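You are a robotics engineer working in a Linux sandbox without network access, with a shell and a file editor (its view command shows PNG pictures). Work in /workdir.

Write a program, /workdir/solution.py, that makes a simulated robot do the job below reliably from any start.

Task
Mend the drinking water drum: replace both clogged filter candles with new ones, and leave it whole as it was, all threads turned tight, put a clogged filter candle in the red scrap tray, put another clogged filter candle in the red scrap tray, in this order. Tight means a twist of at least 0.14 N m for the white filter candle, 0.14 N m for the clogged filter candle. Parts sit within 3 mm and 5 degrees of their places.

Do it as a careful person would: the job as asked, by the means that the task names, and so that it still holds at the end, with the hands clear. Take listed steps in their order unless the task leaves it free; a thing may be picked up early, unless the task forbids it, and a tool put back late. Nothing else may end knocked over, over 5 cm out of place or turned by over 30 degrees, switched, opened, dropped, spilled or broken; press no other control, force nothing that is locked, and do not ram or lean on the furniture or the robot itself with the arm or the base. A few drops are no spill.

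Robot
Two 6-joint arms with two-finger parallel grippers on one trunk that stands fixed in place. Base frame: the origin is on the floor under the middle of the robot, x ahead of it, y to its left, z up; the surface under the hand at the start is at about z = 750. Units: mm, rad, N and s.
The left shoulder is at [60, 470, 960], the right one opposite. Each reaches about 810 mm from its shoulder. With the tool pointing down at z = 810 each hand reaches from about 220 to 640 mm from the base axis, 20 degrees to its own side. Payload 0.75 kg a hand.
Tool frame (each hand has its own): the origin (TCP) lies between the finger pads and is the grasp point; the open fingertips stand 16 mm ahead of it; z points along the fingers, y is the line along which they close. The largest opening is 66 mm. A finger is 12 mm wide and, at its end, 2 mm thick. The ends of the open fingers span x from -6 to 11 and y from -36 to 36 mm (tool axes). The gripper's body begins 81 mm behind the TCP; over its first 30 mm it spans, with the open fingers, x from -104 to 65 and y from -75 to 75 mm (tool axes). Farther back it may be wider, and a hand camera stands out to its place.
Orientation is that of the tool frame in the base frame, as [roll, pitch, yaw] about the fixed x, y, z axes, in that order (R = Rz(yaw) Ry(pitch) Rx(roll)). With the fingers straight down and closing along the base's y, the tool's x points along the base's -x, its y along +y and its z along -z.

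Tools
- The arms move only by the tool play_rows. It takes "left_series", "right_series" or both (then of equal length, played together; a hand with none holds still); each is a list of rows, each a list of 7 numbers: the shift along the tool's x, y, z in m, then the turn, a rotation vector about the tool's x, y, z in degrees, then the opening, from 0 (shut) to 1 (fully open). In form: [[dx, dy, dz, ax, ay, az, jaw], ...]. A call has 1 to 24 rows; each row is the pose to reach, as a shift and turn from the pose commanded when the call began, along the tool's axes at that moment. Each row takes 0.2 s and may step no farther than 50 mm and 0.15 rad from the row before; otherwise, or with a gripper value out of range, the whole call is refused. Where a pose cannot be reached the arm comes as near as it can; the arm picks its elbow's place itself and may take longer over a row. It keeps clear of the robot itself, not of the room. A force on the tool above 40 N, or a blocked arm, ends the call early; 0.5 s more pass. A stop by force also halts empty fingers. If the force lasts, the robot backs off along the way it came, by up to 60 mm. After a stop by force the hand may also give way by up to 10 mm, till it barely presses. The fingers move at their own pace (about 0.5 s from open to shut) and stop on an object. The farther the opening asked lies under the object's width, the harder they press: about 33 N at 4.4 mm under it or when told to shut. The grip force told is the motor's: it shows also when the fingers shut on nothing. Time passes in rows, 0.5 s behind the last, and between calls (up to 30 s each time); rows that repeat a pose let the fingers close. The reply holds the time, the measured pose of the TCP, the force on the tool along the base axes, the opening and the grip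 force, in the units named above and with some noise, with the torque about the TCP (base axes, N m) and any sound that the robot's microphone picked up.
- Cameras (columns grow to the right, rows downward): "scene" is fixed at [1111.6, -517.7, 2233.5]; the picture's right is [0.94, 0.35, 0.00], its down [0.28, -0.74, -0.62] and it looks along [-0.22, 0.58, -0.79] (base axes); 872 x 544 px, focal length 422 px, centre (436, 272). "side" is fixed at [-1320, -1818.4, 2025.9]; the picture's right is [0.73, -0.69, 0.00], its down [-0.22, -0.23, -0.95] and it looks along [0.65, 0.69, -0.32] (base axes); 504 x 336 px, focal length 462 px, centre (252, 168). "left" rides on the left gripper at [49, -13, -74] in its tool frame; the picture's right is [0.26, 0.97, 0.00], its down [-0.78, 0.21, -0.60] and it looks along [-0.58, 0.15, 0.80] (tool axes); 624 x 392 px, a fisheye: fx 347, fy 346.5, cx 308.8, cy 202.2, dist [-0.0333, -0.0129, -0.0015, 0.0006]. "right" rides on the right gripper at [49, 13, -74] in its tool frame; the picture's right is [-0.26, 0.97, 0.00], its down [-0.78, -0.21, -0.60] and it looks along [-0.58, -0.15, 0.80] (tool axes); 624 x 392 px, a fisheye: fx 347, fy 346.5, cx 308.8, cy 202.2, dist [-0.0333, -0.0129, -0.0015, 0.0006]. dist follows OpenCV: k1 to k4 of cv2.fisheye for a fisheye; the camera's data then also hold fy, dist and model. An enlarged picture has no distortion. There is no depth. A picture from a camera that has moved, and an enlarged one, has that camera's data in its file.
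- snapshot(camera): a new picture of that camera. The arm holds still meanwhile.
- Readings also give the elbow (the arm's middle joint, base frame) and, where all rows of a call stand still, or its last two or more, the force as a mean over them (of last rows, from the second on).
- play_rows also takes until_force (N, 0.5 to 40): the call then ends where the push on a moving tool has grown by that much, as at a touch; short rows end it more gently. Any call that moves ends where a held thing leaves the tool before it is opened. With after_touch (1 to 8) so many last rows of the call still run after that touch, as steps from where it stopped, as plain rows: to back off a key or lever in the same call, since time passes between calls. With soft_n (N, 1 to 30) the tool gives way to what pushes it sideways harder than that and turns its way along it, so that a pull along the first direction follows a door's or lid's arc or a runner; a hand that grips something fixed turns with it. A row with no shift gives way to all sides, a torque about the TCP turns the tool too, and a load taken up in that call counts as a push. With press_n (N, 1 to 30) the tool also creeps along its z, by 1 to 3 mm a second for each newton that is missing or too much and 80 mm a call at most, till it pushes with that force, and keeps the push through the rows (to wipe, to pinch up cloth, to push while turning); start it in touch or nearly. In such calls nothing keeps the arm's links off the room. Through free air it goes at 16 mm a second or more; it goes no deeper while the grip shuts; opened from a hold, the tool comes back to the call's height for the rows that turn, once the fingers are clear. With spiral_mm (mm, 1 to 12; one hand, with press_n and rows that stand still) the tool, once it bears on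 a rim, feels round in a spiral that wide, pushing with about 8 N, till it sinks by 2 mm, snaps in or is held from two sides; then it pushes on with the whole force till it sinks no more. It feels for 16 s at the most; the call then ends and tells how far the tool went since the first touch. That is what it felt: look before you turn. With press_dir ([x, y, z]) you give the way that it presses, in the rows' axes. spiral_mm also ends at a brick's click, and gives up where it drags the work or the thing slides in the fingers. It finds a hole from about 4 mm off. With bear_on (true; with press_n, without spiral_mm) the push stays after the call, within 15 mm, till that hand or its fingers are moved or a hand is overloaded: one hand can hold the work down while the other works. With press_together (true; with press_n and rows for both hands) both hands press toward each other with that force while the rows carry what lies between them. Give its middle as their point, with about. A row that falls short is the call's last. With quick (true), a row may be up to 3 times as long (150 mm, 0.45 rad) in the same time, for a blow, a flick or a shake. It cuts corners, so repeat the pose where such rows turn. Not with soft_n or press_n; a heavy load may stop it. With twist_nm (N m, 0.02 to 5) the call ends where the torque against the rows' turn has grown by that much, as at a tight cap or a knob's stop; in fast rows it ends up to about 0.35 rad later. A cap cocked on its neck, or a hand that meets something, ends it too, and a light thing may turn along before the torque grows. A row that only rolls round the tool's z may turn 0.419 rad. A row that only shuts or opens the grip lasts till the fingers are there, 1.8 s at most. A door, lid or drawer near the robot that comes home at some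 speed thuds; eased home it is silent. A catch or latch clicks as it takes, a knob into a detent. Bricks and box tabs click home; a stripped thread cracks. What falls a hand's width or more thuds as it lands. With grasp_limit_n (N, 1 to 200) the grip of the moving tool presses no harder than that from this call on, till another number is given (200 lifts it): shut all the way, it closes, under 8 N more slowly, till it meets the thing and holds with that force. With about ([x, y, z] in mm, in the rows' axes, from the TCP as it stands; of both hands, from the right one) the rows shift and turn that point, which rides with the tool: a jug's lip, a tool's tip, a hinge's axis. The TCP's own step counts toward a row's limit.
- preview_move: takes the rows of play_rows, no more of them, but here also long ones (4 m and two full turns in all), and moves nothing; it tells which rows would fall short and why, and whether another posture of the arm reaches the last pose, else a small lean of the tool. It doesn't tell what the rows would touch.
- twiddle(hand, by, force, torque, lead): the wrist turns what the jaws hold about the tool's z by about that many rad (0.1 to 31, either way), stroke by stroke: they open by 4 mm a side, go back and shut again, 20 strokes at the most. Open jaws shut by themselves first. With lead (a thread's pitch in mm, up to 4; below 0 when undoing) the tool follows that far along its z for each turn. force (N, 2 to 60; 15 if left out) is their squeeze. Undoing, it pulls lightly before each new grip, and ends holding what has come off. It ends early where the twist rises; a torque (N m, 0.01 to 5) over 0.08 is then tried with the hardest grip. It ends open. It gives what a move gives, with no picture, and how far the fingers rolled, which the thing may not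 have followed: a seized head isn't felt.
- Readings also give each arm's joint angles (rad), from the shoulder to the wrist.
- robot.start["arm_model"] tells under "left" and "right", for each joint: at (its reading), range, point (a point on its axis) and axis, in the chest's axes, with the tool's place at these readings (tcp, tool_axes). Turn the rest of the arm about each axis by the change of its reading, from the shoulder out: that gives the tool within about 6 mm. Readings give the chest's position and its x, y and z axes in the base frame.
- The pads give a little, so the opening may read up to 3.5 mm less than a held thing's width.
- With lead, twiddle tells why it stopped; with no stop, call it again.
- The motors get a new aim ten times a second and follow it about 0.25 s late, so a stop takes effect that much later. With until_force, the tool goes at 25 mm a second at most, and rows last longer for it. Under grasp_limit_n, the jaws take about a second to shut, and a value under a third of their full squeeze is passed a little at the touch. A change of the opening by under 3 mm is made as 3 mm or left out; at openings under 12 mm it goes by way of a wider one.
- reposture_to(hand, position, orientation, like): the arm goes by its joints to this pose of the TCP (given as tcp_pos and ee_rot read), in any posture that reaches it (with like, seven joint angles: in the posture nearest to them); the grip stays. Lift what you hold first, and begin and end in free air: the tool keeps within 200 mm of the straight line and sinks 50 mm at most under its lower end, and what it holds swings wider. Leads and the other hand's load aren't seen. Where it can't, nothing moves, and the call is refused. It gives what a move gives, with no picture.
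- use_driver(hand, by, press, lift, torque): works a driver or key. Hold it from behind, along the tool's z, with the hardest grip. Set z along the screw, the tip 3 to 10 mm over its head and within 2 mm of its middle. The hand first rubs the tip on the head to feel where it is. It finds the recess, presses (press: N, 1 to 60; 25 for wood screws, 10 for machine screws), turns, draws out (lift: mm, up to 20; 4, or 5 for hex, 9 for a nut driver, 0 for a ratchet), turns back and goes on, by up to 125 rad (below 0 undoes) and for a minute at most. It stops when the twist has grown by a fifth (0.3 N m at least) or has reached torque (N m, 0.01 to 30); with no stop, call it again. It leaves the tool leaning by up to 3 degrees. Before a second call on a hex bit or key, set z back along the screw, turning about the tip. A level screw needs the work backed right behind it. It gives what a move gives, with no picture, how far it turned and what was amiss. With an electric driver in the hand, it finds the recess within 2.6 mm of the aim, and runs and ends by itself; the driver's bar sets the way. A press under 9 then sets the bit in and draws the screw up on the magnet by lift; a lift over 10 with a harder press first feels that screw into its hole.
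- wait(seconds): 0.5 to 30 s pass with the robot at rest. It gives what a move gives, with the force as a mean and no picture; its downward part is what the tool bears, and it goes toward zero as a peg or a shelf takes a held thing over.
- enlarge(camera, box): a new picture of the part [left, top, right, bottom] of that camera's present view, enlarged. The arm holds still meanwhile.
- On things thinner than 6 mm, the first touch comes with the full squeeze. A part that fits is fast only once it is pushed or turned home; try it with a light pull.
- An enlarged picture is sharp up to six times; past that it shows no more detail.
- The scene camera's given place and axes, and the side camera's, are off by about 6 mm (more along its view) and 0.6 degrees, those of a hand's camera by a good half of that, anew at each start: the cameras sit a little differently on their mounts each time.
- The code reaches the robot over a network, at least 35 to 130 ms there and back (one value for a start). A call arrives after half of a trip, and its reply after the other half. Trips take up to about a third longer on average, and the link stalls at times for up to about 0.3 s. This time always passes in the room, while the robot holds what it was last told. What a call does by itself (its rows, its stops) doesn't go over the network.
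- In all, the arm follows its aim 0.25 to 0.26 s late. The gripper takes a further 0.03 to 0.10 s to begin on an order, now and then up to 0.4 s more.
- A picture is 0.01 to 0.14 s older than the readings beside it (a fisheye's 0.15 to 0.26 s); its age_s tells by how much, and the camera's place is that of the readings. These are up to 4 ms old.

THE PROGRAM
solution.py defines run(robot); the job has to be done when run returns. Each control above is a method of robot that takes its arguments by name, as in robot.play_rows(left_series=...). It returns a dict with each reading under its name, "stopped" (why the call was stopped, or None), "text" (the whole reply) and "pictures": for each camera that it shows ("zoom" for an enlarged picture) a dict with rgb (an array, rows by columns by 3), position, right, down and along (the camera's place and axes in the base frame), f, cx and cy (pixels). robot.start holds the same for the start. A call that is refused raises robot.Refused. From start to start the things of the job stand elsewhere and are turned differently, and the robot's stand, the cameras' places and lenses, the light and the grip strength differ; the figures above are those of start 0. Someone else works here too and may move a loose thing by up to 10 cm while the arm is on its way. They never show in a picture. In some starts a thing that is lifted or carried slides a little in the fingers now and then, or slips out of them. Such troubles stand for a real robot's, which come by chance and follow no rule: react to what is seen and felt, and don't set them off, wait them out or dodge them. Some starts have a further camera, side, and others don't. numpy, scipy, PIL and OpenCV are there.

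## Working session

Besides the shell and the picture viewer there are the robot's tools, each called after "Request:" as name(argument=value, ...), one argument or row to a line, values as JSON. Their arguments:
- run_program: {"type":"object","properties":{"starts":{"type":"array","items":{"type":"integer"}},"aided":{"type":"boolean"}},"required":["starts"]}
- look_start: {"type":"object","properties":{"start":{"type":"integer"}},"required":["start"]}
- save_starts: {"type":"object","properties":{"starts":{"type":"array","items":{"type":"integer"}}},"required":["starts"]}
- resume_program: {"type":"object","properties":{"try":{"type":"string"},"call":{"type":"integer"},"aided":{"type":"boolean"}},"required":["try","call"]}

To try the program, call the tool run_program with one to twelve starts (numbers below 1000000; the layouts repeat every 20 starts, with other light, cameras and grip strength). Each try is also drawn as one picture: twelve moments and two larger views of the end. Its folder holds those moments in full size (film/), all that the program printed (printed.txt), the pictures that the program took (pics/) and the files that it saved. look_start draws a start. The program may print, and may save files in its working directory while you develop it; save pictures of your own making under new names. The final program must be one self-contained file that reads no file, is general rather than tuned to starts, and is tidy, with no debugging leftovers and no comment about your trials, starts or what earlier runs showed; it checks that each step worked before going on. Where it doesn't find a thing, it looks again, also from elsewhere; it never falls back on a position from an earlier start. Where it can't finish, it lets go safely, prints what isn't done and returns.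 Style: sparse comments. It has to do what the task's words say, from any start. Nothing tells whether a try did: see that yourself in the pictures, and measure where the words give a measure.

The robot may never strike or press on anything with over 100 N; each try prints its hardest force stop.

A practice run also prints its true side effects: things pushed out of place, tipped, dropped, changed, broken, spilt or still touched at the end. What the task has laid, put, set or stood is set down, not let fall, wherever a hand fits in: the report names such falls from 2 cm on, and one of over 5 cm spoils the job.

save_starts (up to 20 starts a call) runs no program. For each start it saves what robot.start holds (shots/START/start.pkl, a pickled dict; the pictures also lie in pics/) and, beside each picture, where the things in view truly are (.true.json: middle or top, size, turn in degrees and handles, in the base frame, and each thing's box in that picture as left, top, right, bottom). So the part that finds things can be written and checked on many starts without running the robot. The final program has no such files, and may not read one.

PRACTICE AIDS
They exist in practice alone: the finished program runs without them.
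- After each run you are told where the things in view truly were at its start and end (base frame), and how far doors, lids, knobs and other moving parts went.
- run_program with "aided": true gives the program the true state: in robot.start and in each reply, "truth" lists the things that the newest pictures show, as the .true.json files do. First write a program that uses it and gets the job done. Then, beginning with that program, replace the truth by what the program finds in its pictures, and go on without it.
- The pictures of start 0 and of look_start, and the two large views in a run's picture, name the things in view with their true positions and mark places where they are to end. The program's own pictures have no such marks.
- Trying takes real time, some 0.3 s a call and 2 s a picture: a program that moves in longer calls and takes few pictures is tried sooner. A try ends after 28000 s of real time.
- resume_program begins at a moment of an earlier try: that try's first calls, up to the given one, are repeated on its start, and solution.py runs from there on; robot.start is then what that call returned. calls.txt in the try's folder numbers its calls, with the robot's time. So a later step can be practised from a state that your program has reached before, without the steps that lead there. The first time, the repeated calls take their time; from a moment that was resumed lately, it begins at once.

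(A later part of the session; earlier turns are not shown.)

```bash
cd /workdir && cat src/survey.py src/main.py src/dev.py
```

```text
def calibrate(arms, fits):
    """Finds the arms' errors and the places of standing things that agree best with the pictures.

    Returns how badly each fit agrees with them.
    """
    things = list(dict.fromkeys(fit.thing for fit in fits))
    views = list(dict.fromkeys(fit.view for fit in fits))
    standing, weights = loose(100, 0.1, 0.7, 20), []
    for fit in fits:
        lever = np.eye(6)
        lever[:3, 3:] = np.cross(np.eye(3), apply(fit.T, fit.thing.MIDDLE) - fit.view.eye).T
        noise = lever @ loose(1.2, 0.2)
        values, vectors = np.linalg.eigh(fit.information @ np.linalg.inv(np.eye(6) + noise @ noise.T @ fit.information))
        weights.append(np.sqrt(np.maximum(values, 0))[:, None] * vectors.T)
    seen = [inv(fit.view.T) @ fit.T @ pose(fit.thing.MIDDLE) for fit in fits]

    def unpack(x):
        places = {t: nudged(t.resting(), standing @ d) for t, d in zip(things, x[30:].reshape(-1, 6))}
        return dict(zip(arms, x[:30].reshape(2, 15) * Arm.ERROR)), places

    def misfits(x):
        errors, places = unpack(x)
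        back = {view: view.T @ inv(view.arm.camera(view.joints, errors[view.arm])) for view in views}
        return np.array([w @ gap(f.view.T @ T, back[f.view] @ places[f.thing] @ pose(f.thing.MIDDLE))
                         for f, T, w in zip(fits, seen, weights)])

    x = np.r_[np.ravel([arm.error / Arm.ERROR for arm in arms]), np.zeros(6 * len(things))]
    for tolerance in (1e4, 300, 100, 30, 15):
        r = misfits(x)
        J = np.array([(misfits(x + 1e-3 * e) - r).ravel() * 1e3 for e in np.eye(len(x))])
        trust = np.repeat(1 / (1 + np.sum(r ** 2, axis=1) / tolerance), 6)
        x = x - np.linalg.solve(J * trust @ J.T + np.eye(len(x)), J * trust @ r.ravel() + x)
    r = np.sum(misfits(x) ** 2, axis=1)
    errors, places = unpack(x)
    for arm in arms:
        arm.correct(errors[arm])
    for thing in things:
        thing.T = places[thing]
    return r


class Bench(Room):
    """The things of the job, and the ways to find them and keep them in sight."""

    HELD = loose(3, 2.5)

    def __init__(self, robot):
        super().__init__(robot)
        self.new, self.clogged = ([Candle(new), Candle(new)] for new in (True, False))
        self.lid = Lid(pose((self.left.chain.shoulder[0] + 400, 250, BOARD + 150)))
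        self.tray = Tray(pose((self.right.chain.shoulder[0] + 400, -250, BOARD)))
        self.drum = Drum(np.eye(4), self.clogged)
        self.things = [self.lid, self.tray, self.drum, *self.new]
        self.board, self.calibrated = np.eye(4), False

    def track(self, view, thing, spread=None):
        """Brings a thing's pose up to date with a view; tells whether it was seen."""
        arm = self.holder(thing)
        if spread is None:
            spread = self.HELD if arm else thing.SPREAD
        fit = view.track(thing, thing.T if arm else thing.resting(), spread)
        if fit.sure:
            thing.T = fit.T
            if arm:
                arm.hold = inv(arm.T) @ fit.T
        return fit.sure

    def see(self, arm, *things, spread=None):
        view = arm.look()
        for thing in things:
            if not self.track(view, thing, spread):
                thing.lost = not self.holder(thing)
                raise Trouble(f'the {thing.name} was not seen at its place')

    def look_at(self, arm, thing, distance, aside=(0, 0, 0), swing=0.0):
        point, options = thing.middle + aside, []
        for lean, turn, roll in itertools.product((0.15, 0.4, 0.65, 0.9), (0, -0.5, 0.5), (0, -1, 1)):
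            T = arm.aim(point, distance, downward(arm.azimuth(point) + swing + turn, lean, roll))
            if arm.postures(T):
                options.append((lean + 0.3 * abs(turn) + 0.2 * abs(roll) + 4 * arm.hidden(thing, T), [T]))
        self.go(arm, self.choose(arm, options, least=30)[0])
        return arm.look()

    def seek(self, thing, view=None, distance=330):
        """Searches a view for a thing, then looks for it from more and more places, with either hand."""
        spots = [((0, 0, 0), 0), ((0, 0, 0), 0.9)] + [(200 * heading(a), 0) for a in rad([90, -90, 0, 180])]
        arms = sorted(self.arms, key=lambda arm: norm(thing.p - arm.chain.shoulder))
        fit = view and view.find(thing, thing.guesses(view))
        for arm, (aside, swing) in itertools.product(arms, spots):
            if fit:
                break
            self.park(self.other(arm))
            with contextlib.suppress(OutOfReach):
                view = self.look_at(arm, thing, distance + 70 * any(aside), aside, swing)
                fit = view.find(thing, thing.guesses(view))
        if not fit:
            raise Trouble(f'the {thing.name} cannot be found')
        thing.T, thing.lost = fit.T, False
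        if self.calibrated:
            self.track(fit.view, thing)
        return fit

    def viewpoints(self, arm, point, count=6):
        """Postures that look at a point and differ as much as they can."""
        postures = []
        for _ in range(4000):
            distance, lean, azimuth, roll = self.dice.uniform((230, 0, -np.pi, -np.pi), (330, 0.8, np.pi, np.pi))
            T = arm.aim(point, distance, downward(azimuth, lean, roll))
            postures += [q for q in arm.postures(T, 0.15) if q[4] > 0.4 and abs(q[3]) < 1.6
                         and arm.chain.stretch(T) > 15 and self.gaps(arm, [q]).min() > 60]
            if len(postures) >= 80:
                break
        chosen = postures[:1]
        while len(chosen) < min(count, len(postures)):
            chosen.append(max(postures, key=lambda q: min(norm((q - c) * [2, 2, 2, 1, 1.5, 0.6]) for c in chosen)))
        return sorted(chosen, key=lambda q: q[5])

    def lay_out(self):
        """Places the board by its candle holder, with the leaflet that stands on it."""
        self.new.sort(key=lambda candle: candle.p[1])
        a, b = (candle.middle for candle in self.new)
        self.board = pose((*(a + b)[:2] / 2, BOARD), rot((bearing(b - a) - np.pi / 2) * Z))
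        self.furniture = [Block(self.board, (-35, -80, 0), (35, 80, 16)),
                          Block(self.board @ pose((314, 0, 0), rot(rad(30) * Y)), (0, 74, -200), (200, 494, 305))]
        self.drum.T = pose((*self.lid.p[:2], BOARD), self.board[:3, :3] @ rot(np.pi / 2 * Z))

    def survey(self):
        """Finds the things, and learns the arms' errors from views of them."""
        for thing in self.things:
            thing.lost = True
        fits = [self.seek(self.lid, distance=400), self.seek(self.tray, distance=400)]
        for candle in self.new:
            candle.T = Candle.at(self.tray.middle - 100 * X, 0, 0)
            fits.append(self.seek(candle, fits[-1].view, 400))
        for candle in self.new:
            candle.T = Candle.at((*candle.middle[:2], BOARD + 71), 0, 0)
        self.lay_out()
        views = list(dict.fromkeys(fit.view for fit in fits))
        for arm, near, far, point in ((self.right, self.tray, self.lid, self.tray.middle - 40 * X),
                                      (self.left, self.lid, self.tray, self.lid.middle)):
            self.park(self.other(arm))
            shots = []
            for q in self.viewpoints(arm, point):
                self.go(arm, q)
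                shots.append((arm.look(), near))
            with contextlib.suppress(OutOfReach):
                shots.append((self.look_at(arm, far, 400), far))
            views += [view for view, _ in shots]
            fits += filter(None, (view.find(t, [shifted(t.resting(), h * Z) for h in (-15, 0, 15)], 80) for view, t in shots))
        for _ in range(2):
            calibrate(self.arms, fits)
            for view in views:
                view.T = view.arm.camera(view.joints, view.arm.error)
            fits = [view.match(t, t.T, loose(3, 0.7)) for view in views for t in (self.lid, self.tray, *self.new)]
            fits = [fit for fit in fits if fit.sure]
        agreeing = [fit for fit, misfit in zip(fits, calibrate(self.arms, fits)) if misfit < 30]
        for arm in self.arms:
            if len({fit.view for fit in agreeing if fit.view.arm is arm}) < 6:
                raise Trouble(f'the views of the {arm.side} hand do not agree')
        self.lay_out()
        self.calibrated = True


def run(robot):
    job = Job(robot)
    steps = [('find the things', job.survey), ('take the lid off', job.open_drum), ('find the sockets', job.find_sockets)]
    for k, which in enumerate(('far', 'near')):
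        steps += [(f'unscrew the {which} clogged candle', job.take_out, k),
                  ('lay it aside', job.lay_aside, job.clogged[k]),
                  (f'put a new candle in the {which} socket', job.put_in, k),
                  ('screw it tight', job.screw_home, k)]
    steps += [('put the lid back', job.close_drum),
              ('put a clogged candle in the tray', job.scrap, job.clogged[1]),
              ('put the other one in the tray', job.scrap, job.clogged[0]),
              ('take the hands clear', job.clear)]
    for k, (_, *step) in enumerate(steps):
        if not job.attempt(*step):
            job.let_go()
            print('Not done:', '; '.join(name for name, *_ in steps[k:]))
            return
    print('Done.')


import pickle, time, os, sys, traceback, copy
np.set_printoptions(precision=2,suppress=True,linewidth=200)
LOG=[]; OUT=open(os.environ.get('DEVLOG','log.txt'),'w'); DEV=dict(job=None,truth=[],t=0); EVENTS=[]
def say(*a):
    print(*a,file=OUT,flush=True)
def tag(t):
    j=DEV['job']
    return t.name.split()[0]+str((j.new if t.new else j.clogged).index(t)) if isinstance(t,Candle) else t.name.split()[-1]
def state():
    j=DEV['job']
    if not j: return {}
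    return dict(arms={a.side:dict(q=a.q.copy(),raw=a.raw.copy(),slack=a.slack.copy(),command=a.command.copy(),error=a.error.copy(),hold=a.hold,held=a.held and tag(a.held),width=a.width,jaw=a.jaw,lag=a.lag.copy()) for a in j.arms},
        things={tag(t):(t.T.copy(),t.lost) for t in j.things},sockets=[c and (tag(c),c.undone) for c in j.drum.candles])
class Spy:
    def __init__(s,r): s.r=r; s.start=r.start; s.Refused=r.Refused; s.n=0
    def __getattr__(s,name):
        def call(**kw):
            who=[f.name for f in traceback.extract_stack()[-12:-1] if f.name not in('play','follow','<genexpr>','wrapped','attempt','run','plain_run','<module>','_attempt')]
            try: r=getattr(s.r,name)(**kw)
            except s.Refused as e:
                say('REFUSED',name,e); raise
            s.n+=1; DEV['t']=r.get('t',DEV['t'])
            LOG.append(dict(n=s.n,name=name,kw=kw,r=r,who=who,**state()))
            side=kw.get('hand') or ('left' if 'left_series' in kw else 'right' if 'right_series' in kw else None)
            if side and side+'_tcp_pos' in r:
                extra=[l for l in r['text'].split('\n') if not l.startswith(('t:','left_','right_','chest','left joints','right joints'))]
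                say(f"#{s.n} t{DEV['t']} {'.'.join(who[-2:])} {side[0]}",len(kw.get(side+'_series',[])),r[side+'_tcp_pos'],'q',np.array(r[side+'_joint angles'])[[0,1,3,4,5,6]],'F',r[side+'_force'],'Mz',r[side+'_ft_torque'][2],'w',r[side+'_gripper_width'],*extra)
            else:
                DEV['truth']=r.get('truth',[])
                say(f"#{s.n} SNAP",kw.get('camera','')[:1],'.'.join(who[-3:-1]),*[f"{o['name'][:4] if o['name']!='filter drum' else 'DRUM'}{[int(v) for v in o['centre']]}y{int(o['yaw'])}t{o['tilt']}".replace(' ','') for o in DEV['truth'] if 'centre' in o and 'board' not in o['name']])
            return r
        return call
def versus(t,T):
    name,z={Lid:('drum lid',21.2),Drum:('filter drum',79),Tray:('red scrap tray',27)}.get(type(t)) or ('white filter candle' if t.new else 'clogged filter candle',63.5)
    c=apply(T,z*Z); o=[np.array(o['centre']) for o in DEV['truth'] if o['name']==name]
    tilt=np.degrees(np.arccos(min(1,abs(T[2,2]))))
    return f"{c.round(1)} tilt {tilt:.1f}"+(f" yaw {np.degrees(bearing(T[:3,0])):.1f}" if type(t) in(Drum,Tray) else '')+(f" err {(c-min(o,key=lambda p:norm(p-c))).round(1)}" if o else '')
def wrap(cls,name,after):
    f=getattr(cls,name)
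    def wrapped(*a,**k):
        r=f(*a,**k); after(r,*a,**k); return r
    setattr(cls,name,wrapped)
def _tracked(fit,view,t,T,spread):
    EVENTS.append(dict(n=len(LOG),kind='track',tag=tag(t),prior=T,spread=spread,T=fit.T,support=fit.support,cam=view.T))
    say('     track',tag(t),f'{fit.support:.2f}/{len(fit.hits)}',versus(t,fit.T),'moved',(apply(fit.T,t.MIDDLE)-apply(T,t.MIDDLE)).round(1),'' if fit.sure else 'UNSURE')
def _found(fit,view,t,*a):
    EVENTS.append(dict(n=len(LOG),kind='find',tag=tag(t),T=fit and fit.T,support=fit and fit.support,cam=view.T))
    say('     find',tag(t),fit and f'{fit.support:.2f}/{len(fit.hits)} '+versus(t,fit.T))
wrap(View,'track',_tracked); wrap(View,'find',_found)
wrap(Job,'__init__',lambda r,s,robot:DEV.update(job=s))
wrap(Job,'gauge',lambda r,*a:say('     gauge',np.round(r,1)))
wrap(Job,'turn',lambda r,s,c,*a,**k:say('     turn',r,'undone',round(c.undone,2)))
wrap(Job,'lid_lean',lambda r,*a:say('     lean',np.degrees(r[:2]).round(1)))
wrap(Job,'choose',lambda r,s,a,*b,**k:say('     plan',r[0].round(2),r[1][-1][:3,3].round(),r[1][-1][:3,2].round(2)))
wrap(Job,'survey',lambda r,s:[say('   ERR',np.degrees(a.error[:6]),a.error[6:9],np.degrees(a.error[9:12]),a.error[12:]) for a in s.arms]+[say('   AT',tag(t),t.middle.round(1)) for t in s.things])
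_cal=calibrate
def calibrate(arms,fits):
    r=_cal(arms,fits); say('     calibrate',len(fits),'median',np.median(r).round(1),'bad',int((r>30).sum())); return r
_att=Job.attempt
def _attempt(s,step,*a):
    def logged(*a):
        say(f"== {step.__name__} {[tag(v) if isinstance(v,Thing) else v for v in a]} try {s.failures} t{DEV['t']}")
        try: step(*a)
        except Trouble as e:
            say('!! TROUBLE',e,[f.name for f in traceback.extract_tb(e.__traceback__)][1:]); DEV['troubles']=DEV.get('troubles',0)+1
            if DEV['troubles']>DEV.get('most',9): raise RuntimeError('too many troubles')
            raise
    return _att(s,logged,*a)
Job.attempt=_attempt
plain_run=run
def run(robot):
    t0=time.time()
    try: plain_run(Spy(robot))
    except Exception:
        say(traceback.format_exc()); print(traceback.format_exc()[-300:])
    finally:
        say('END t',DEV['t'],'real',round(time.time()-t0),'cpu',round(time.process_time()))
        if 'DEVLOG' not in os.environ: pickle.dump((robot.start,LOG,EVENTS),open('log.pkl','wb'))
```

```bash
cd /workdir && sed -n 1,330p src/job.py
```

```text
class Hands(Bench):
    """Taking, passing and laying down. The left hand takes a candle by its top, the right one by its side."""

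    AJAR = 0.87
    TOP = pose(23 * Z)
    SIDES = [(cost, pose(depth * Z, rot(rad(slant) * Y)))
             for cost, depth, slant in ((0, 68, 72), (0.3, 68, 84), (0.8, 68, 60))]

    @staticmethod
    def approach(grasp, far=75, near=45):
        return [backed(grasp, far), backed(grasp, near), grasp]

    def close_on(self, arm, thing, q, poses):
        """Closes in on a thing with a look from each of two poses, and shuts the fingers at the third."""
        far, near, grasp = (inv(thing.T) @ T for T in poses[:3])
        if arm.jaw < 1:
            arm.grip(1.0)
        self.go(arm, q)
        self.see(arm, thing)
        if norm(gap(arm.T, thing.T @ far)[:3]) > 12:
            arm.move(thing.T @ far)
        for _ in range(3):
            arm.move(thing.T @ near, within=3)
            self.see(arm, thing)
            if norm(gap(arm.T, thing.T @ near)[:3]) < 4.5:
                break
        arm.move(thing.T @ grasp, step=12, within=1.1)
        self.shut(arm, thing.GRIP)

    def shut(self, arm, width):
        arm.grip(0.0)
        if abs(arm.width - width) > 5:
            raise Trouble(f'the {arm.side} hand has no proper grip')

    def hold(self, arm, thing):
        if isinstance(thing, Candle):
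            toward = thing.T[:3, :2].T @ (arm.T[:3, 0] + arm.T[:3, 2])
            thing.T = thing.T @ pose(R=rot(bearing(toward) * Z))
        arm.held, arm.hold = thing, inv(arm.T) @ thing.T

    def release(self, arm):
        arm.press(0)
        self.placed()
        arm.held = None
        arm.grip(max(self.AJAR, arm.jaw))
        clear = [T for T in (backed(arm.T, d) for d in (70, 55, 42)) if arm.chain.stretch(T) > 3 and arm.line(T, 25)]
        if clear:
            arm.move(clear[0], step=15)

    def lower(self, arm, place, within=2.5):
        arm.move(shifted(place @ inv(arm.hold), 13 * Z), within=within)
        arm.move(shifted(place @ inv(arm.hold), -5 * Z), step=5, touch=True)

    def pick_up(self, arm, candle):
        options = []
        for spin, (cost, grip) in itertools.product(rad(np.arange(0, 360, 8)), self.SIDES):
            grasp = candle.T @ pose(R=rot(spin * Z)) @ grip
            options.append((cost + 3 * abs(grasp[2, 1]), self.approach(grasp) + [shifted(grasp, 60 * Z)]))
        self.park(self.other(arm))
        self.close_on(arm, candle, *self.choose(arm, options, [candle]))
        self.hold(arm, candle)
        arm.move(shifted(arm.T, 60 * Z), step=12)

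    def hand_over(self, giver, taker):
        candle, best = giver.held, (np.inf, None, None)
        grips = [(0, self.TOP)] if taker is self.left else self.SIDES[2:]
        self.track(giver.look(), candle)
        for z, x, y, lean, azimuth in itertools.product((110, 150, 200), (15, 55), (170, 210, 250, 290), (30, 45), (-60, -85)):
            T = Candle.at(apply(self.board, (x, y, z)), rad(azimuth), rad(lean))
            offered, cost = T @ inv(giver.hold), z / 80 + self.whim()
            if cost < best[0]:
                extra, q = self.rate(giver, [offered, backed(offered, 70)], [taker])
                cost += extra
            if cost < best[0]:
                cost += min(c + self.rate(taker, self.approach(T @ grip), [giver])[0] for c, grip in grips)
                best = min(best, (cost, q, offered), key=lambda b: b[0])
        if best[1] is None:
            raise OutOfReach('the hands cannot meet')
        self.park(taker)
        self.go(giver, best[1])
        giver.move(best[2], within=4)
        giver.press(0)
        self.placed()
        options = [(cost, self.approach(candle.T @ grip)) for cost, grip in grips]
        self.close_on(taker, candle, *self.choose(taker, options, [giver]))
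        self.placed()
        self.hold(taker, candle)
        giver.held = None
        self.release(giver)
        self.park(giver)

    def fetch(self, arm, candle):
        """Gets a loose candle into a hand, wherever it is."""
        if not self.holder(candle):
            if candle.lost:
                self.seek(candle)
            try:
                self.pick_up(self.right, candle)
            except OutOfReach:
                self.pick_up(self.left, candle)
                self.lay(self.left, self.lane())
                self.pick_up(self.right, candle)
        if arm.held is not candle:
            self.hand_over(self.other(arm), arm)

    def lane(self):
        """Places for a lying candle between tray and drum, with their costs; the first one leaves room for a second."""
        taken = any(isinstance(t, Candle) and not t.new and not self.holder(t) for t in self.things)
        places = []
        for x, y, turn in itertools.product(range(-5, 151, 15), range(150, 321, 15), (0, -0.35, -0.7, 0.35)):
            p = apply(self.board, (x, y, 25))
            cost = norm((x - 80, y - 190)) / 50 if taken else norm((x - 70, y - 300)) / 25 + max(245 - y, 0) / 6
            places.append((cost + abs(turn), Candle.at(p, self.right.azimuth(p) + turn, np.pi / 2)))
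        return places

    def lay(self, arm, places):
        """Lays the held candle at the best of some (cost, pose)."""
        candle, options = arm.held, []
        self.track(arm.look(), candle)
        for (cost, place), spin in itertools.product(places, (0, -0.25, 0.25)):
            if np.min(self.distances(apply(place, candle.BALLS[:, :3])) - candle.BALLS[:, 3]) > 8:
                T = place @ pose(R=rot(spin * Z)) @ inv(arm.hold)
                options.append((cost + 2 * abs(spin), [shifted(T, 85 * Z), T, backed(T, 70)]))
        q, poses = self.choose(arm, options)
        place = poses[1] @ arm.hold
        self.go(arm, q)
        self.track(arm.look(), candle)
        self.lower(arm, place)
        self.release(arm)
        candle.T = place
        self.see(arm, candle)


class Job(Hands):
    ROLL, TIGHT = 2.95, 0.36

    def __init__(self, robot):
        super().__init__(robot)
        self.closed, self.pulled = None, np.zeros(3)

    def carry_lid(self, places):
        """Takes the lid by its knob, brings it over the best of some (cost, pose), and returns that pose."""
        arm, lid, options = self.left, self.lid, []

        def high(T, grip):
            return shifted(T, (BOARD + self.drum.HEIGHT + 25 - T[2, 3]) * Z) @ grip

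        if arm.held:
            self.placed()
            grips = [(0, inv(arm.hold))]
        else:
            lid.T = lid.resting()
            knob = apply(lid.T, 37 * Z)
            grips = [(abs(lean - 24) / 20 + abs(swing), inv(lid.T) @ backed(pose(knob, downward(arm.azimuth(knob) + swing, rad(lean))), 9))
                     for lean, swing in itertools.product((16, 24, 32, 40), (0, -0.25, 0.25))]
        for (cost, place), (extra, grip) in itertools.product(places, grips):
            taking = [] if arm.held else self.approach(lid.T @ grip, 75, 35)
            options.append((cost + extra, taking + [high(lid.T, grip), high(place, grip), place @ grip]))
        q, poses = self.choose(arm, options, [lid])
        place = poses[-1] @ (arm.hold if arm.held else inv(poses[2]) @ lid.T)
        if not arm.held:
            self.close_on(arm, lid, q, poses)
            self.hold(arm, lid)
        arm.move(high(lid.T, inv(arm.hold)), step=15)
        self.see(arm, lid)
        arm.move(high(place, inv(arm.hold)))
        self.see(arm, lid)
        return place

    def open_drum(self):
        arm, lid = self.left, self.lid
        if lid.lost:
            self.seek(lid)
        if arm.held or lid.p[2] > BOARD + 75:
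            if not arm.held:
                self.drum.T = pose((*lid.middle[:2], BOARD), self.drum.T[:3, :3])
            places = []
            for x, y in itertools.product(range(30, 391, 20), range(230, 671, 20)):
                place = pose(apply(self.board, (x, y, 0)), lid.resting()[:3, :3])
                column = np.vstack([apply(place, lid.BALLS[:, :3] + z * Z) for z in (0, 40, 150)])
                away = norm(place[:3, 3] - self.drum.p)
                if 248 < away < 300 and self.distances(column, [lid]).min() > 28:
                    places.append((away / 30 + 3 * (y < 450), place))
            place = self.carry_lid(places)
            self.lower(arm, place)
            self.release(arm)
            lid.T = place
            self.see(arm, lid)

    def find_sockets(self):
        """Sees how the drum is turned; socket 0 becomes the farther one."""
        drum = self.drum
        self.seek(drum, distance=260)
        if drum.T[:3, 0] @ (drum.p - self.left.chain.shoulder) > 0:
            drum.T = drum.T @ pose(R=rot(np.pi * Z))
        self.closed = pose(self.lid.LEVELS[1] * Z - BOARD * Z, drum.resting()[:3, :3].T @ self.lid.resting()[:3, :3])

    def way_in(self, k, grip, high, low, rolls=np.linspace(-2.6, 1, 10)):
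        """Plans the way down to a socket from a height, leaning about the candle's tip where the arm is short."""
        arm, drum, options = self.left, self.drum, []
        drum.T = drum.resting()
        tip = apply(drum.T @ drum.seat(k), Candle.LENGTH * Z)

        def tool(height, lean, roll):
            return backed(pose(tip + height * Z, downward(arm.azimuth(tip), lean, roll)), Candle.LENGTH) @ grip

        for roll in rolls:
            cost = 5 * arm.hidden(drum, tool(low, 0, roll))
            options += [(cost + 2 * lean, [tool(high, lean, roll), tool(low, 0, roll), tool(0, 0, roll)])
                        for lean in rad([0, 6, 12, 18, 24])]
        return self.choose(arm, options)

    def bring_near(self, k):
        """Slides the drum by a candle till it is no farther from its own place than work on a socket needs."""
        arm, drum = self.left, self.drum
        if drum.lost:
            self.seek(drum)
        above = shifted(drum.resting() @ drum.seat(k) @ self.TOP, 45 * Z - self.pulled)
        lack = 18 - arm.chain.stretch(above)
        shift = -1.05 * lack * (lack > 8) * heading(arm.azimuth(above[:3, 3])) - self.pulled
        if norm(shift) < 9:
            return
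        if arm.held:
            self.hand_over(arm, self.right)
        options = []
        for (candle, seat), lean in itertools.product(drum.parts(), rad([0, 12, 24])):
            p = apply(drum.T @ seat, self.TOP[:3, 3])
            grasp = pose(p, downward(arm.azimuth(p), lean))
            options.append((3 * lean + 20 * candle.new, self.approach(grasp) + [shifted(grasp, shift)]))
        self.close_on(arm, drum, *self.choose(arm, options))
        before = drum.middle
        arm.move(shifted(arm.T, shift), step=4, within=2.5)
        drum.T, self.pulled = shifted(drum.T, shift), self.pulled + shift
        self.release(arm)
        self.see(arm, drum, spread=loose(5, 0.5, 1.5, 6))
        self.pulled += (drum.middle - before - shift) * (1, 1, 0)

    def grip_socket(self, k):
        self.bring_near(k)
        self.close_on(self.left, self.drum, *self.way_in(k, self.TOP, 85, 42))

    def turn(self, candle, angle, force=0, **options):
        """Unscrews the gripped candle by an angle, stroke by stroke; tells whether no twist stopped it."""
        arm, way, goal = self.left, np.sign(angle), candle.undone + angle
        while way * (goal - candle.undone) > 0.08:
            if way * arm.raw[5] > self.ROLL - 0.1:
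                arm.press(0)
                arm.grip(self.AJAR)
                arm.roll(-way * self.ROLL)
                self.shut(arm, candle.GRIP)
            if force:
                arm.press(force)
            before = arm.raw[5]
            ran = arm.roll(np.clip(arm.command[5] + goal - candle.undone, -self.ROLL, self.ROLL), touch=True, **options)
            candle.undone += arm.raw[5] - before
            if not ran or abs(arm.raw[5] - arm.command[5]) > 0.06:
                return False
        return True

    def loosen(self, candle):
        """Breaks a thread's hold while leaning on it, so that the drum does not turn along."""
        for force in (14, 22, 28):
            before = self.drum.T
            self.turn(candle, 0.22, force, step=0.06)
            self.see(self.left, self.drum, spread=loose(5, 0.5, 1.5, 6))
            if abs(gap(before, self.drum.T)[5]) < 0.1:
                return self.turn(candle, 1.3, force, step=0.15)
            self.turn(candle, -0.22, step=0.06)
            self.drum.T = before
        raise Trouble('the drum turns along with the candle')

    def detach(self, k):
        candle = self.drum.candles[k]
        candle.T, candle.lost = self.drum.T @ self.drum.seat(k), False
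        self.drum.candles[k] = None
        self.things.append(candle)

    def attach(self, k, candle):
        self.left.held, self.drum.candles[k] = None, candle
        self.things.remove(candle)

    def gauge(self, k, candle):
        """Looks how far a candle's tip is beside and above its seat."""
        self.see(self.left, self.drum, candle)
        tip = apply(inv(self.drum.T @ self.drum.seat(k)) @ candle.T, candle.LENGTH * Z)
        return norm(tip[:2]), candle.LENGTH - tip[2]

    def take_out(self, k):
        arm, drum, candle = self.left, self.drum, self.clogged[k]
        if candle in drum.candles:
            self.grip_socket(k)
            if candle.undone < 1:
                self.loosen(candle)
            if not self.turn(candle, max(candle.THREAD + 4.4 - candle.undone, 2 * np.pi)):
                raise Trouble('the clogged candle does not turn')
            self.detach(k)
            self.hold(arm, candle)
            arm.move(shifted(arm.T, 15 * Z), step=6, within=3)
            if not self.track(arm.look(), drum) or norm(gap(drum.T, drum.resting()) * [0, 0, 1, 120, 120, 0]) > 5:
                arm.move(shifted(arm.T, -15 * Z), step=5, touch=True)
                self.attach(k, candle)
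                raise Trouble('the clogged candle is not free of its thread')
            _, poses = self.way_in(k, inv(arm.hold), 155, 22, [-arm.q[5]])
            arm.move(poses[0], step=15)

    def lay_aside(self, candle):
        self.fetch(self.right, candle)
        self.lay(self.right, self.lane())

    def put_in(self, k):
        arm, drum, candle = self.left, self.drum, self.new[k]
        if candle in drum.candles:
            return
        self.bring_near(k)
        self.fetch(arm, candle)
        self.see(arm, candle)
        q, poses = self.way_in(k, inv(arm.hold), 155, 19)
        above, hover = (inv(drum.T) @ T @ arm.hold for T in poses[:2])
        self.go(arm, q)
        self.see(arm, drum, candle)
        arm.move(drum.T @ above @ inv(arm.hold), within=8)
        for _ in range(4):
            arm.move(drum.T @ hover @ inv(arm.hold), step=15, within=2)
            for _ in range(3):
                if self.gauge(k, candle)[0] < 1.2:
                    break
                arm.move(drum.T @ hover @ inv(arm.hold), within=0.7)
            arm.move(shifted(drum.T @ hover @ inv(arm.hold), -17 * Z), step=4, touch=True)
```

```bash
cd /workdir && sed -n 331,900p src/job.py
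```

```text
            beside, rise = self.gauge(k, candle)
            if beside < 3.5 and rise < 9.7:
                self.attach(k, candle)
                candle.undone = candle.THREAD
                self.turn(candle, -1.8, 6, step=0.15, twist_nm=0.2)
                arm.roll(arm.raw[5])
                return self.release(arm)
        arm.move(poses[0], step=15)
        raise Trouble('the new candle does not find its socket')

    def snug(self):
        """Turns on in small steps; tells whether the twist has come up to tight."""
        arm, readings = self.left, [0]
        arm.press(14)
        for _ in range(9):
            arm.roll(arm.command[5] - 0.01)
            readings.append(-arm.twist)
            if min(readings[-2:]) > self.TIGHT - 0.04 and readings[-1] > self.TIGHT:
                arm.roll(arm.raw[5])
                return True
        return False

    def screw_home(self, k):
        arm, candle = self.left, self.new[k]
        self.grip_socket(k)
        if candle.undone > 1.4:
            self.turn(candle, 1.2 - candle.undone, 6, twist_nm=0.2)
        if not any(not self.turn(candle, -2.5, 14, step=0.03, twist_nm=0.08) and self.snug() for _ in range(10)):
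            raise Trouble('the new candle does not come tight')
        candle.undone = 0.0
        self.release(arm)
        self.detach(k)
        try:
            beside, rise = self.gauge(k, candle)
        finally:
            self.attach(k, candle)
        if beside > 4 or rise > 3.5:
            raise Trouble('the new candle is tight but not home')

    def lid_lean(self):
        """Looks which way the lid leans: toward its low side."""
        self.see(self.left, self.lid, spread=self.HELD)
        return self.lid.T[:3, 2] * (1, 1, 0)

    def close_drum(self):
        arm, lid, drum = self.left, self.lid, self.drum
        self.open_drum()
        self.seek(drum, distance=260)
        place = self.carry_lid([(0, drum.resting() @ self.closed)])
        for _ in range(6):
            self.lower(arm, place, within=0.8)
            lean = self.lid_lean()
            if norm(lean) < rad(1.2):
                break
            place = shifted(place, 1.8 * unit(lean))
        self.release(arm)
        if norm(self.lid_lean()) > rad(1.3) or lid.p[2] > lid.LEVELS[1] + 3:
            raise Trouble('the lid does not sit in the drum')
        self.park(arm)

    def scrap(self, candle):
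        tray = self.tray
        self.fetch(self.right, candle)
        self.seek(tray)
        frame = tray.resting()
        self.lay(self.right, [(abs(abs(y) - 46) / 12 + abs(turn), frame @ Candle.at((x, y, tray.FLOOR + 25), end + turn, np.pi / 2))
                              for x, y, end, turn in itertools.product((-4, 4), (-54, -46, -38, 38, 46, 54), (0, np.pi), (0, -0.2, 0.2))])
        self.seek(tray)
        if not self.track(self.right.look(), candle):
            self.seek(candle)
        if (abs(apply(inv(tray.T), candle.middle)) > [*(tray.HALF - 20), 40]).any():
            raise Trouble('the clogged candle does not lie in the tray')

    def clear(self):
        for arm in self.arms:
            self.park(arm)

    def recover(self):
        """Frees the empty hands, and lifts what the others hold."""
        for arm in self.arms:
            with contextlib.suppress(Trouble):
                if arm.held:
                    arm.move(shifted(arm.T, 15 * Z), step=8)
                elif abs(arm.q - self.PARKED).max() > 0.15:
                    self.release(arm)

    def attempt(self, step, *arguments):
        for self.failures in range(5):
            try:
                step(*arguments)
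                return True
            except Trouble as trouble:
                print(f'Trouble: {trouble}.')
                self.recover()
        return False

    def let_go(self):
        for arm in self.arms:
            if arm.held is self.lid:
                self.attempt(self.open_drum)
            elif arm.held:
                self.attempt(self.lay_aside, arm.held)
        for arm in self.arms:
            with contextlib.suppress(Trouble):
                if arm.held:
                    centres, radii = arm.balls(arm.q)
                    arm.move(shifted(arm.T, (BOARD - np.min(centres[:, 2] - radii)) * Z), step=5, touch=True)
                    self.release(arm)
        self.attempt(self.clear)
```

```bash
cd /workdir && ls && ls w && cat w/fake.py && cat w/r.py w/g.py w/t.sh w/l.sh
```

```text
build.sh
old
pics
runs
shots
solution.py
src
start0
w
a.txt
a1.py
a2.py
a3.py
b.txt
big.py
cal.pkl
drift.py
err0.pkl
err1.pkl
err10.pkl
err11.pkl
err12.pkl
err19.pkl
err2.pkl
err4.pkl
err5.pkl
err7.pkl
err8.pkl
err9.pkl
fake.py
fake_0.txt
fake_1.txt
fake_10.txt
fake_12.txt
fake_15.txt
fake_19.txt
fake_7.txt
g.py
l.sh
lane.py
lane2.py
lib.py
log.pkl
log.txt
mont.py
o.png
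o1.png
o_005_start2.png
o_005_start8.png
r.py
scenes0.png
scenes1.png
t.sh
t1.py
t10.py
t11.py
t12.py
t13.py
t14.py
t15.py
t16.py
t17.py
t18.py
t19.py
t2.py
t20.py
t21.py
t22.py
t23.py
t3.py
t4.py
t5.py
t6.py
t7.py
t8.py
t9.py
v.py
# kinematic stand-in with made-up vision: python fake.py START [slip_at_call]; log in w/fake_START.txt
import pickle,numpy as np,json,glob,sys,os
n=int(sys.argv[1]); os.environ['DEVLOG']=f'/workdir/w/fake_{n}.txt'
exec(open('/workdir/solution.py').read())
opt=dict(a.split('=') for a in sys.argv[2:])
class Fake:
    class Refused(Exception): pass
    def __init__(s):
        s.start=pickle.load(open(f'/workdir/shots/{n}/start.pkl','rb')); s.t=0; s.n=0
        D=[o for f in glob.glob(f'/workdir/shots/{n}/pics/*scene.true.json') for o in json.load(open(f))['things'] if o['name']=='drum lid'][0]['centre']; D=np.r_[D[:2],759.]
        s.W=dict(lid=pose(D+150*Z),drum=pose(D,rot(np.pi/2*Z)),tray=pose(D+[43,-485,0]),new0=pose(D+[-95,-535,131],downward(0)),new1=pose(D+[-95,-445,131],downward(0)))
        s.sock={'clogged0':[0,0.],'clogged1':[1,0.]}; s.sync()
        s.c={k:Chain(s.start,k) for k in ('left','right')}; s.q={k:np.array(s.start[k+'_joint angles'])[s.c[k].live] for k in s.c}; s.w=dict(left=66,right=66); s.h={}; s.tw=0; s.least=(99,)
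    def sync(s):
        for c,(k,u) in s.sock.items(): s.W[c]=s.W['drum']@pose((100*k-50,0,153.5+min(u,8*np.pi)/2/np.pi*1.75),downward(0))
    def reply(s,stopped=None):
        s.n+=1
        if str(s.n) in opt:
            what=opt[str(s.n)].split(',')
            if what[0]=='slip':
                for k,(c,_) in list(s.h.items()):
                    if c not in s.sock:
                        p=s.W[c][:3,3]; del s.h[k]; s.w[k]=0; s.W[c]=pose((p[0],p[1],759)) if c=='lid' else Candle.at((p[0]+float(what[1]),p[1]+float(what[2]),784),float(what[3]),np.pi/2); say('FAKE slip',c)
            else: s.W[what[0]]=shifted(s.W[what[0]],[float(what[1]),float(what[2]),0]); s.sync(); say('FAKE moved',what)
        r=dict(stopped=stopped,text='',t=round(s.t,1),truth=[],pictures={})
        for k in s.c:
            q=np.zeros(7); q[s.c[k].live]=s.q[k]
            r.update({k+'_joint angles':list(q),k+'_tcp_pos':list(s.c[k].fk(s.q[k])[:3,3].round(1).tolist()),k+'_force':[0,0,0],k+'_ft_torque':[0,0,s.tw],k+'_gripper_width':s.w[k]})
        return r
    def to(s,k,q):
        q0=s.q[k]; s.q[k]=q; T=s.c[k].fk(q); s.tw=0
        j=DEV['job']; a=j.arms[k=='right']; g=j.gaps(a,[q+a.offset],[] if j.calibrated else j.furniture).min()
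        if g<-7: say('FAKE close',k,round(g))
        if k in s.h:
            c,H=s.h[k]
            if c in s.sock:
                kk,u=s.sock[c]; d=(T@H)[:3,3]-s.W[c][:3,3]
                if u>8*np.pi and d[2]>6: del s.sock[c]
                else:
                    if abs(q-q0)[5]>1e-3 and abs(q-q0)[:5].max()<1e-3:
                        s.sock[c][1]=max(0,u+q[5]-q0[5])
                        if s.sock[c][1]==0: s.tw=.45
                    elif norm(d[:2])>3.9: s.W['drum']=shifted(s.W['drum'],d*[1,1,0])
                    s.sync(); return
            s.W[c]=T@H
            if c=='lid':
                floor=909 if norm((s.W[c]-s.W['drum'])[:2,3])<100 else 759; s.W[c][2,3]=max(s.W[c][2,3],floor)
            elif c[:3]=='new':
                for kk in (0,1):
                    d=apply(inv(s.W['drum'])@s.W[c],127*Z)-[100*kk-50,0,26.5]
                    if norm(d[:2])<3 and d[2]<7: s.sock[c]=[kk,8*np.pi]; s.sync(); s.h[k]=c,inv(T)@s.W[c]
    def play_rows(s,left_series=None,right_series=None,**kw):
        k='left' if left_series else 'right'; rows=left_series or right_series; T0=s.c[k].fk(s.q[k]); last=np.eye(4); assert len(rows)<=24; s.t+=0.6
        for r in rows:
            D=pose(np.array(r[:3])*1000,rot(np.radians(r[3:6]))); d=gap(last,D); last=D; s.t+=.2
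            assert norm(d[:3])<=50 and norm(d[3:])<=(0.419 if norm(d[:5])<1e-6 else 0.15),d
            s.to(k,min(s.c[k].ik(T0@D),key=lambda q:abs(q-s.q[k]).max()))
            if s.tw and 'twist_nm' in kw: return s.reply('twist')
        jaw=rows[-1][6]; T=s.c[k].fk(s.q[k])
        if jaw>.5: s.w[k]=66*jaw; s.h.pop(k,None)
        elif s.w[k]>50:
            s.w[k]=0
            for c,W in s.W.items():
                p=apply(inv(W),T[:3,3])
                if c=='lid' and norm(p-37*Z)<15 or c[-1] in '01' and norm(p[:2])<9 and 10<p[2]<100: s.h[k]=c,inv(T)@W; s.w[k]=31 if c=='lid' else 45
        return s.reply()
    def reposture_to(s,hand,position,orientation,like):
        q=np.array(like)[s.c[hand].live]; s.t+=0.8+abs(q-s.q[hand]).max()/1.4
        for v in np.linspace(s.q[hand],q,6)[1:]: s.to(hand,v)
        return s.reply()
    def snapshot(s,camera):
        p=dict(s.start['pictures'][camera]); c=s.c[camera]
        T=s.c[camera].fk(s.q[camera])@inv(c.fk(np.array(s.start[camera+'_joint angles'])[c.live]))@camera_pose(p)
        p.update(position=T[:3,3],right=T[:3,0],down=T[:3,1],along=T[:3,2]); return dict(s.reply(),pictures={camera:p})
F=Fake(); DEV['most']=int(opt.get('most',9))
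def match(v,t,T,spread):
    W=F.W[tag(t)]
    if isinstance(t,(Lid,Candle)): W=W@pose(R=rot(bearing(W[:3,:2].T@T[:3,0])*Z))
    P,S,tints=v.outline(t,W); d=gap(T@pose(t.MIDDLE),W@pose(t.MIDDLE))
    if len(P)<20 or abs(d/np.diag(spread)).max()>5: return Fit(v,t,T)
    N=S/np.sum(S**2,1,keepdims=True); J=np.c_[N,np.cross(P-apply(W,t.MIDDLE),N)]
    if isinstance(t,(Lid,Candle)): pass
    return Fit(v,t,W,J.T@J*.3,np.full(len(P),.8),tints)
View.match=match; View.scan=lambda v,t,g,radius=40:[F.W[tag(t)] if isinstance(t,(Candle,Drum)) else pose(F.W[tag(t)][:3,3],t.resting()[:3,:3])]; View.blobs=lambda *a:[]
Candle.admits=lambda s,f:f.share(BLUE)>.3
_init=Arm.__init__
def init(s,*a): _init(s,*a); s.lag*=0
Arm.__init__=init; Arm.SLACK=Arm.SLACK*0; Arm.STIFFNESS=1e5
run(F)
print(n,'t',round(F.t),'calls',F.n,F.sock,{k:apply(inv(F.W['drum' if k=='lid' else 'tray'])@F.W[k],60*Z).round().tolist() for k in ('lid','clogged0','clogged1')})
# helpers for full runs (3-tuple logs)
import pickle,sys,os,glob,json,time
os.environ['DEVLOG']='/dev/null'
from lib import grid
src=''.join(open(f'/workdir/src/{f}.py').read() for f in 'kin things vision arm room survey job'.split()); exec(src)
np.set_printoptions(precision=2,suppress=True,linewidth=200)
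class Run:
    def __init__(s,name):
        s.name=name; s.start,s.LOG,s.EV=pickle.load(open(f'/workdir/runs/{name}/log.pkl','rb'))
        class Rb: start=s.start
        s.Rb=Rb; s.job=j=Job(Rb)
        s.T=dict(lid=j.lid,tray=j.tray,drum=j.drum,**{f'new{k}':j.new[k] for k in (0,1)},**{f'clogged{k}':j.clogged[k] for k in (0,1)})
    def state(s,n):
        "job as it was when call n was made"
        e=s.LOG[n-1]; j=s.job
        j.things=[s.T[k] for k in e['things']]
        for k,(T,lost) in e['things'].items(): s.T[k].T,s.T[k].lost=T.copy(),lost
        j.drum.candles=[c and s.T[c[0]] for c in e['sockets']]
        for c in e['sockets']:
            if c: s.T[c[0]].undone=c[1]
        for a in j.arms:
            st=e['arms'][a.side]; a.raw,a.slack,a.width,a.command,a.hold,a.jaw=st['raw'],st['slack'],st['width'],st['command'],st['hold'],st['jaw']; a.correct(st['error']); a.held=st['held'] and s.T[st['held']]
        return e
    def view(s,n):
        e=s.state(n); a=s.job.arms[e['kw']['camera']=='right']; s.Rb.snapshot=lambda camera:e['r']
        v=a.look(); v.n=n; v.truth=e['r'].get('truth',[]); return v
def show(v,fits,sc=1,txt=''):
    im=v.lens['rgb'].copy(); im[v.open==0]=(im[v.open==0]*0.7+[0,0,50]).astype(np.uint8)
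    im=cv2.resize(im,None,fx=sc,fy=sc,interpolation=cv2.INTER_CUBIC if sc>1 else cv2.INTER_AREA)
    for f in fits:
        P,S,t=v.outline(f.thing,f.T)
        if not len(P): continue
        cl,pl=v.edges(P,S,t,6); H=(cl*np.exp(-pl**2/2)).max(1)
        for u,h in zip(v.pixels(P),H): cv2.circle(im,tuple(np.rint(((u+.5)*sc-.5)*16).astype(int)),int(16*max(1.2,sc*.9)),(0,255,0) if h>.4 else (255,0,255),-1,cv2.LINE_AA,4)
    cv2.putText(im,f"{getattr(v,'n','')} "+' '.join(f'{f.support:.2f}' for f in fits)+txt,(5,18),0,0.55,(255,255,0),2); return im
import sys
from lib import *
d='../runs/'+sys.argv[1]
s,LOG=pickle.load(open(d+"/log.pkl","rb"))[:2]
sc=float(sys.argv[3]); want=[int(a) for a in sys.argv[4:]]
T=[]
for e in LOG:
    if e['r'].get('pictures') and (not want or e['n'] in want):
        for c,p in e['r']['pictures'].items():
            im=p['rgb']; k=sc*624/im.shape[1]
            im=cv2.resize(im,None,fx=k,fy=k,interpolation=cv2.INTER_AREA if k<1 else cv2.INTER_CUBIC); cv2.putText(im,f"{e['n']}{c[0]}",(5,18),0,0.6,(0,255,0),2); T.append(im)
grid(T,int(sys.argv[2]),'o.png')
#!/bin/bash
# t.sh RUN before : context of troubles
grep -v "SNAP" ../runs/$1/log.txt | sed 's/stops so far: [0-9]*, the hardest at [0-9]* N//' | cut -c1-${3:-200} | grep -B${2:-6} "TROUBLE"
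#!/bin/bash
# l.sh RUN from to : log between calls
awk -v a=$2 -v b=$3 '/^#/{n=substr($1,2)+0} n>=a && n<=b' ../runs/$1/log.txt | sed 's/stops so far: [0-9]*, the hardest at [0-9]* N//' | cut -c1-${4:-220}
```

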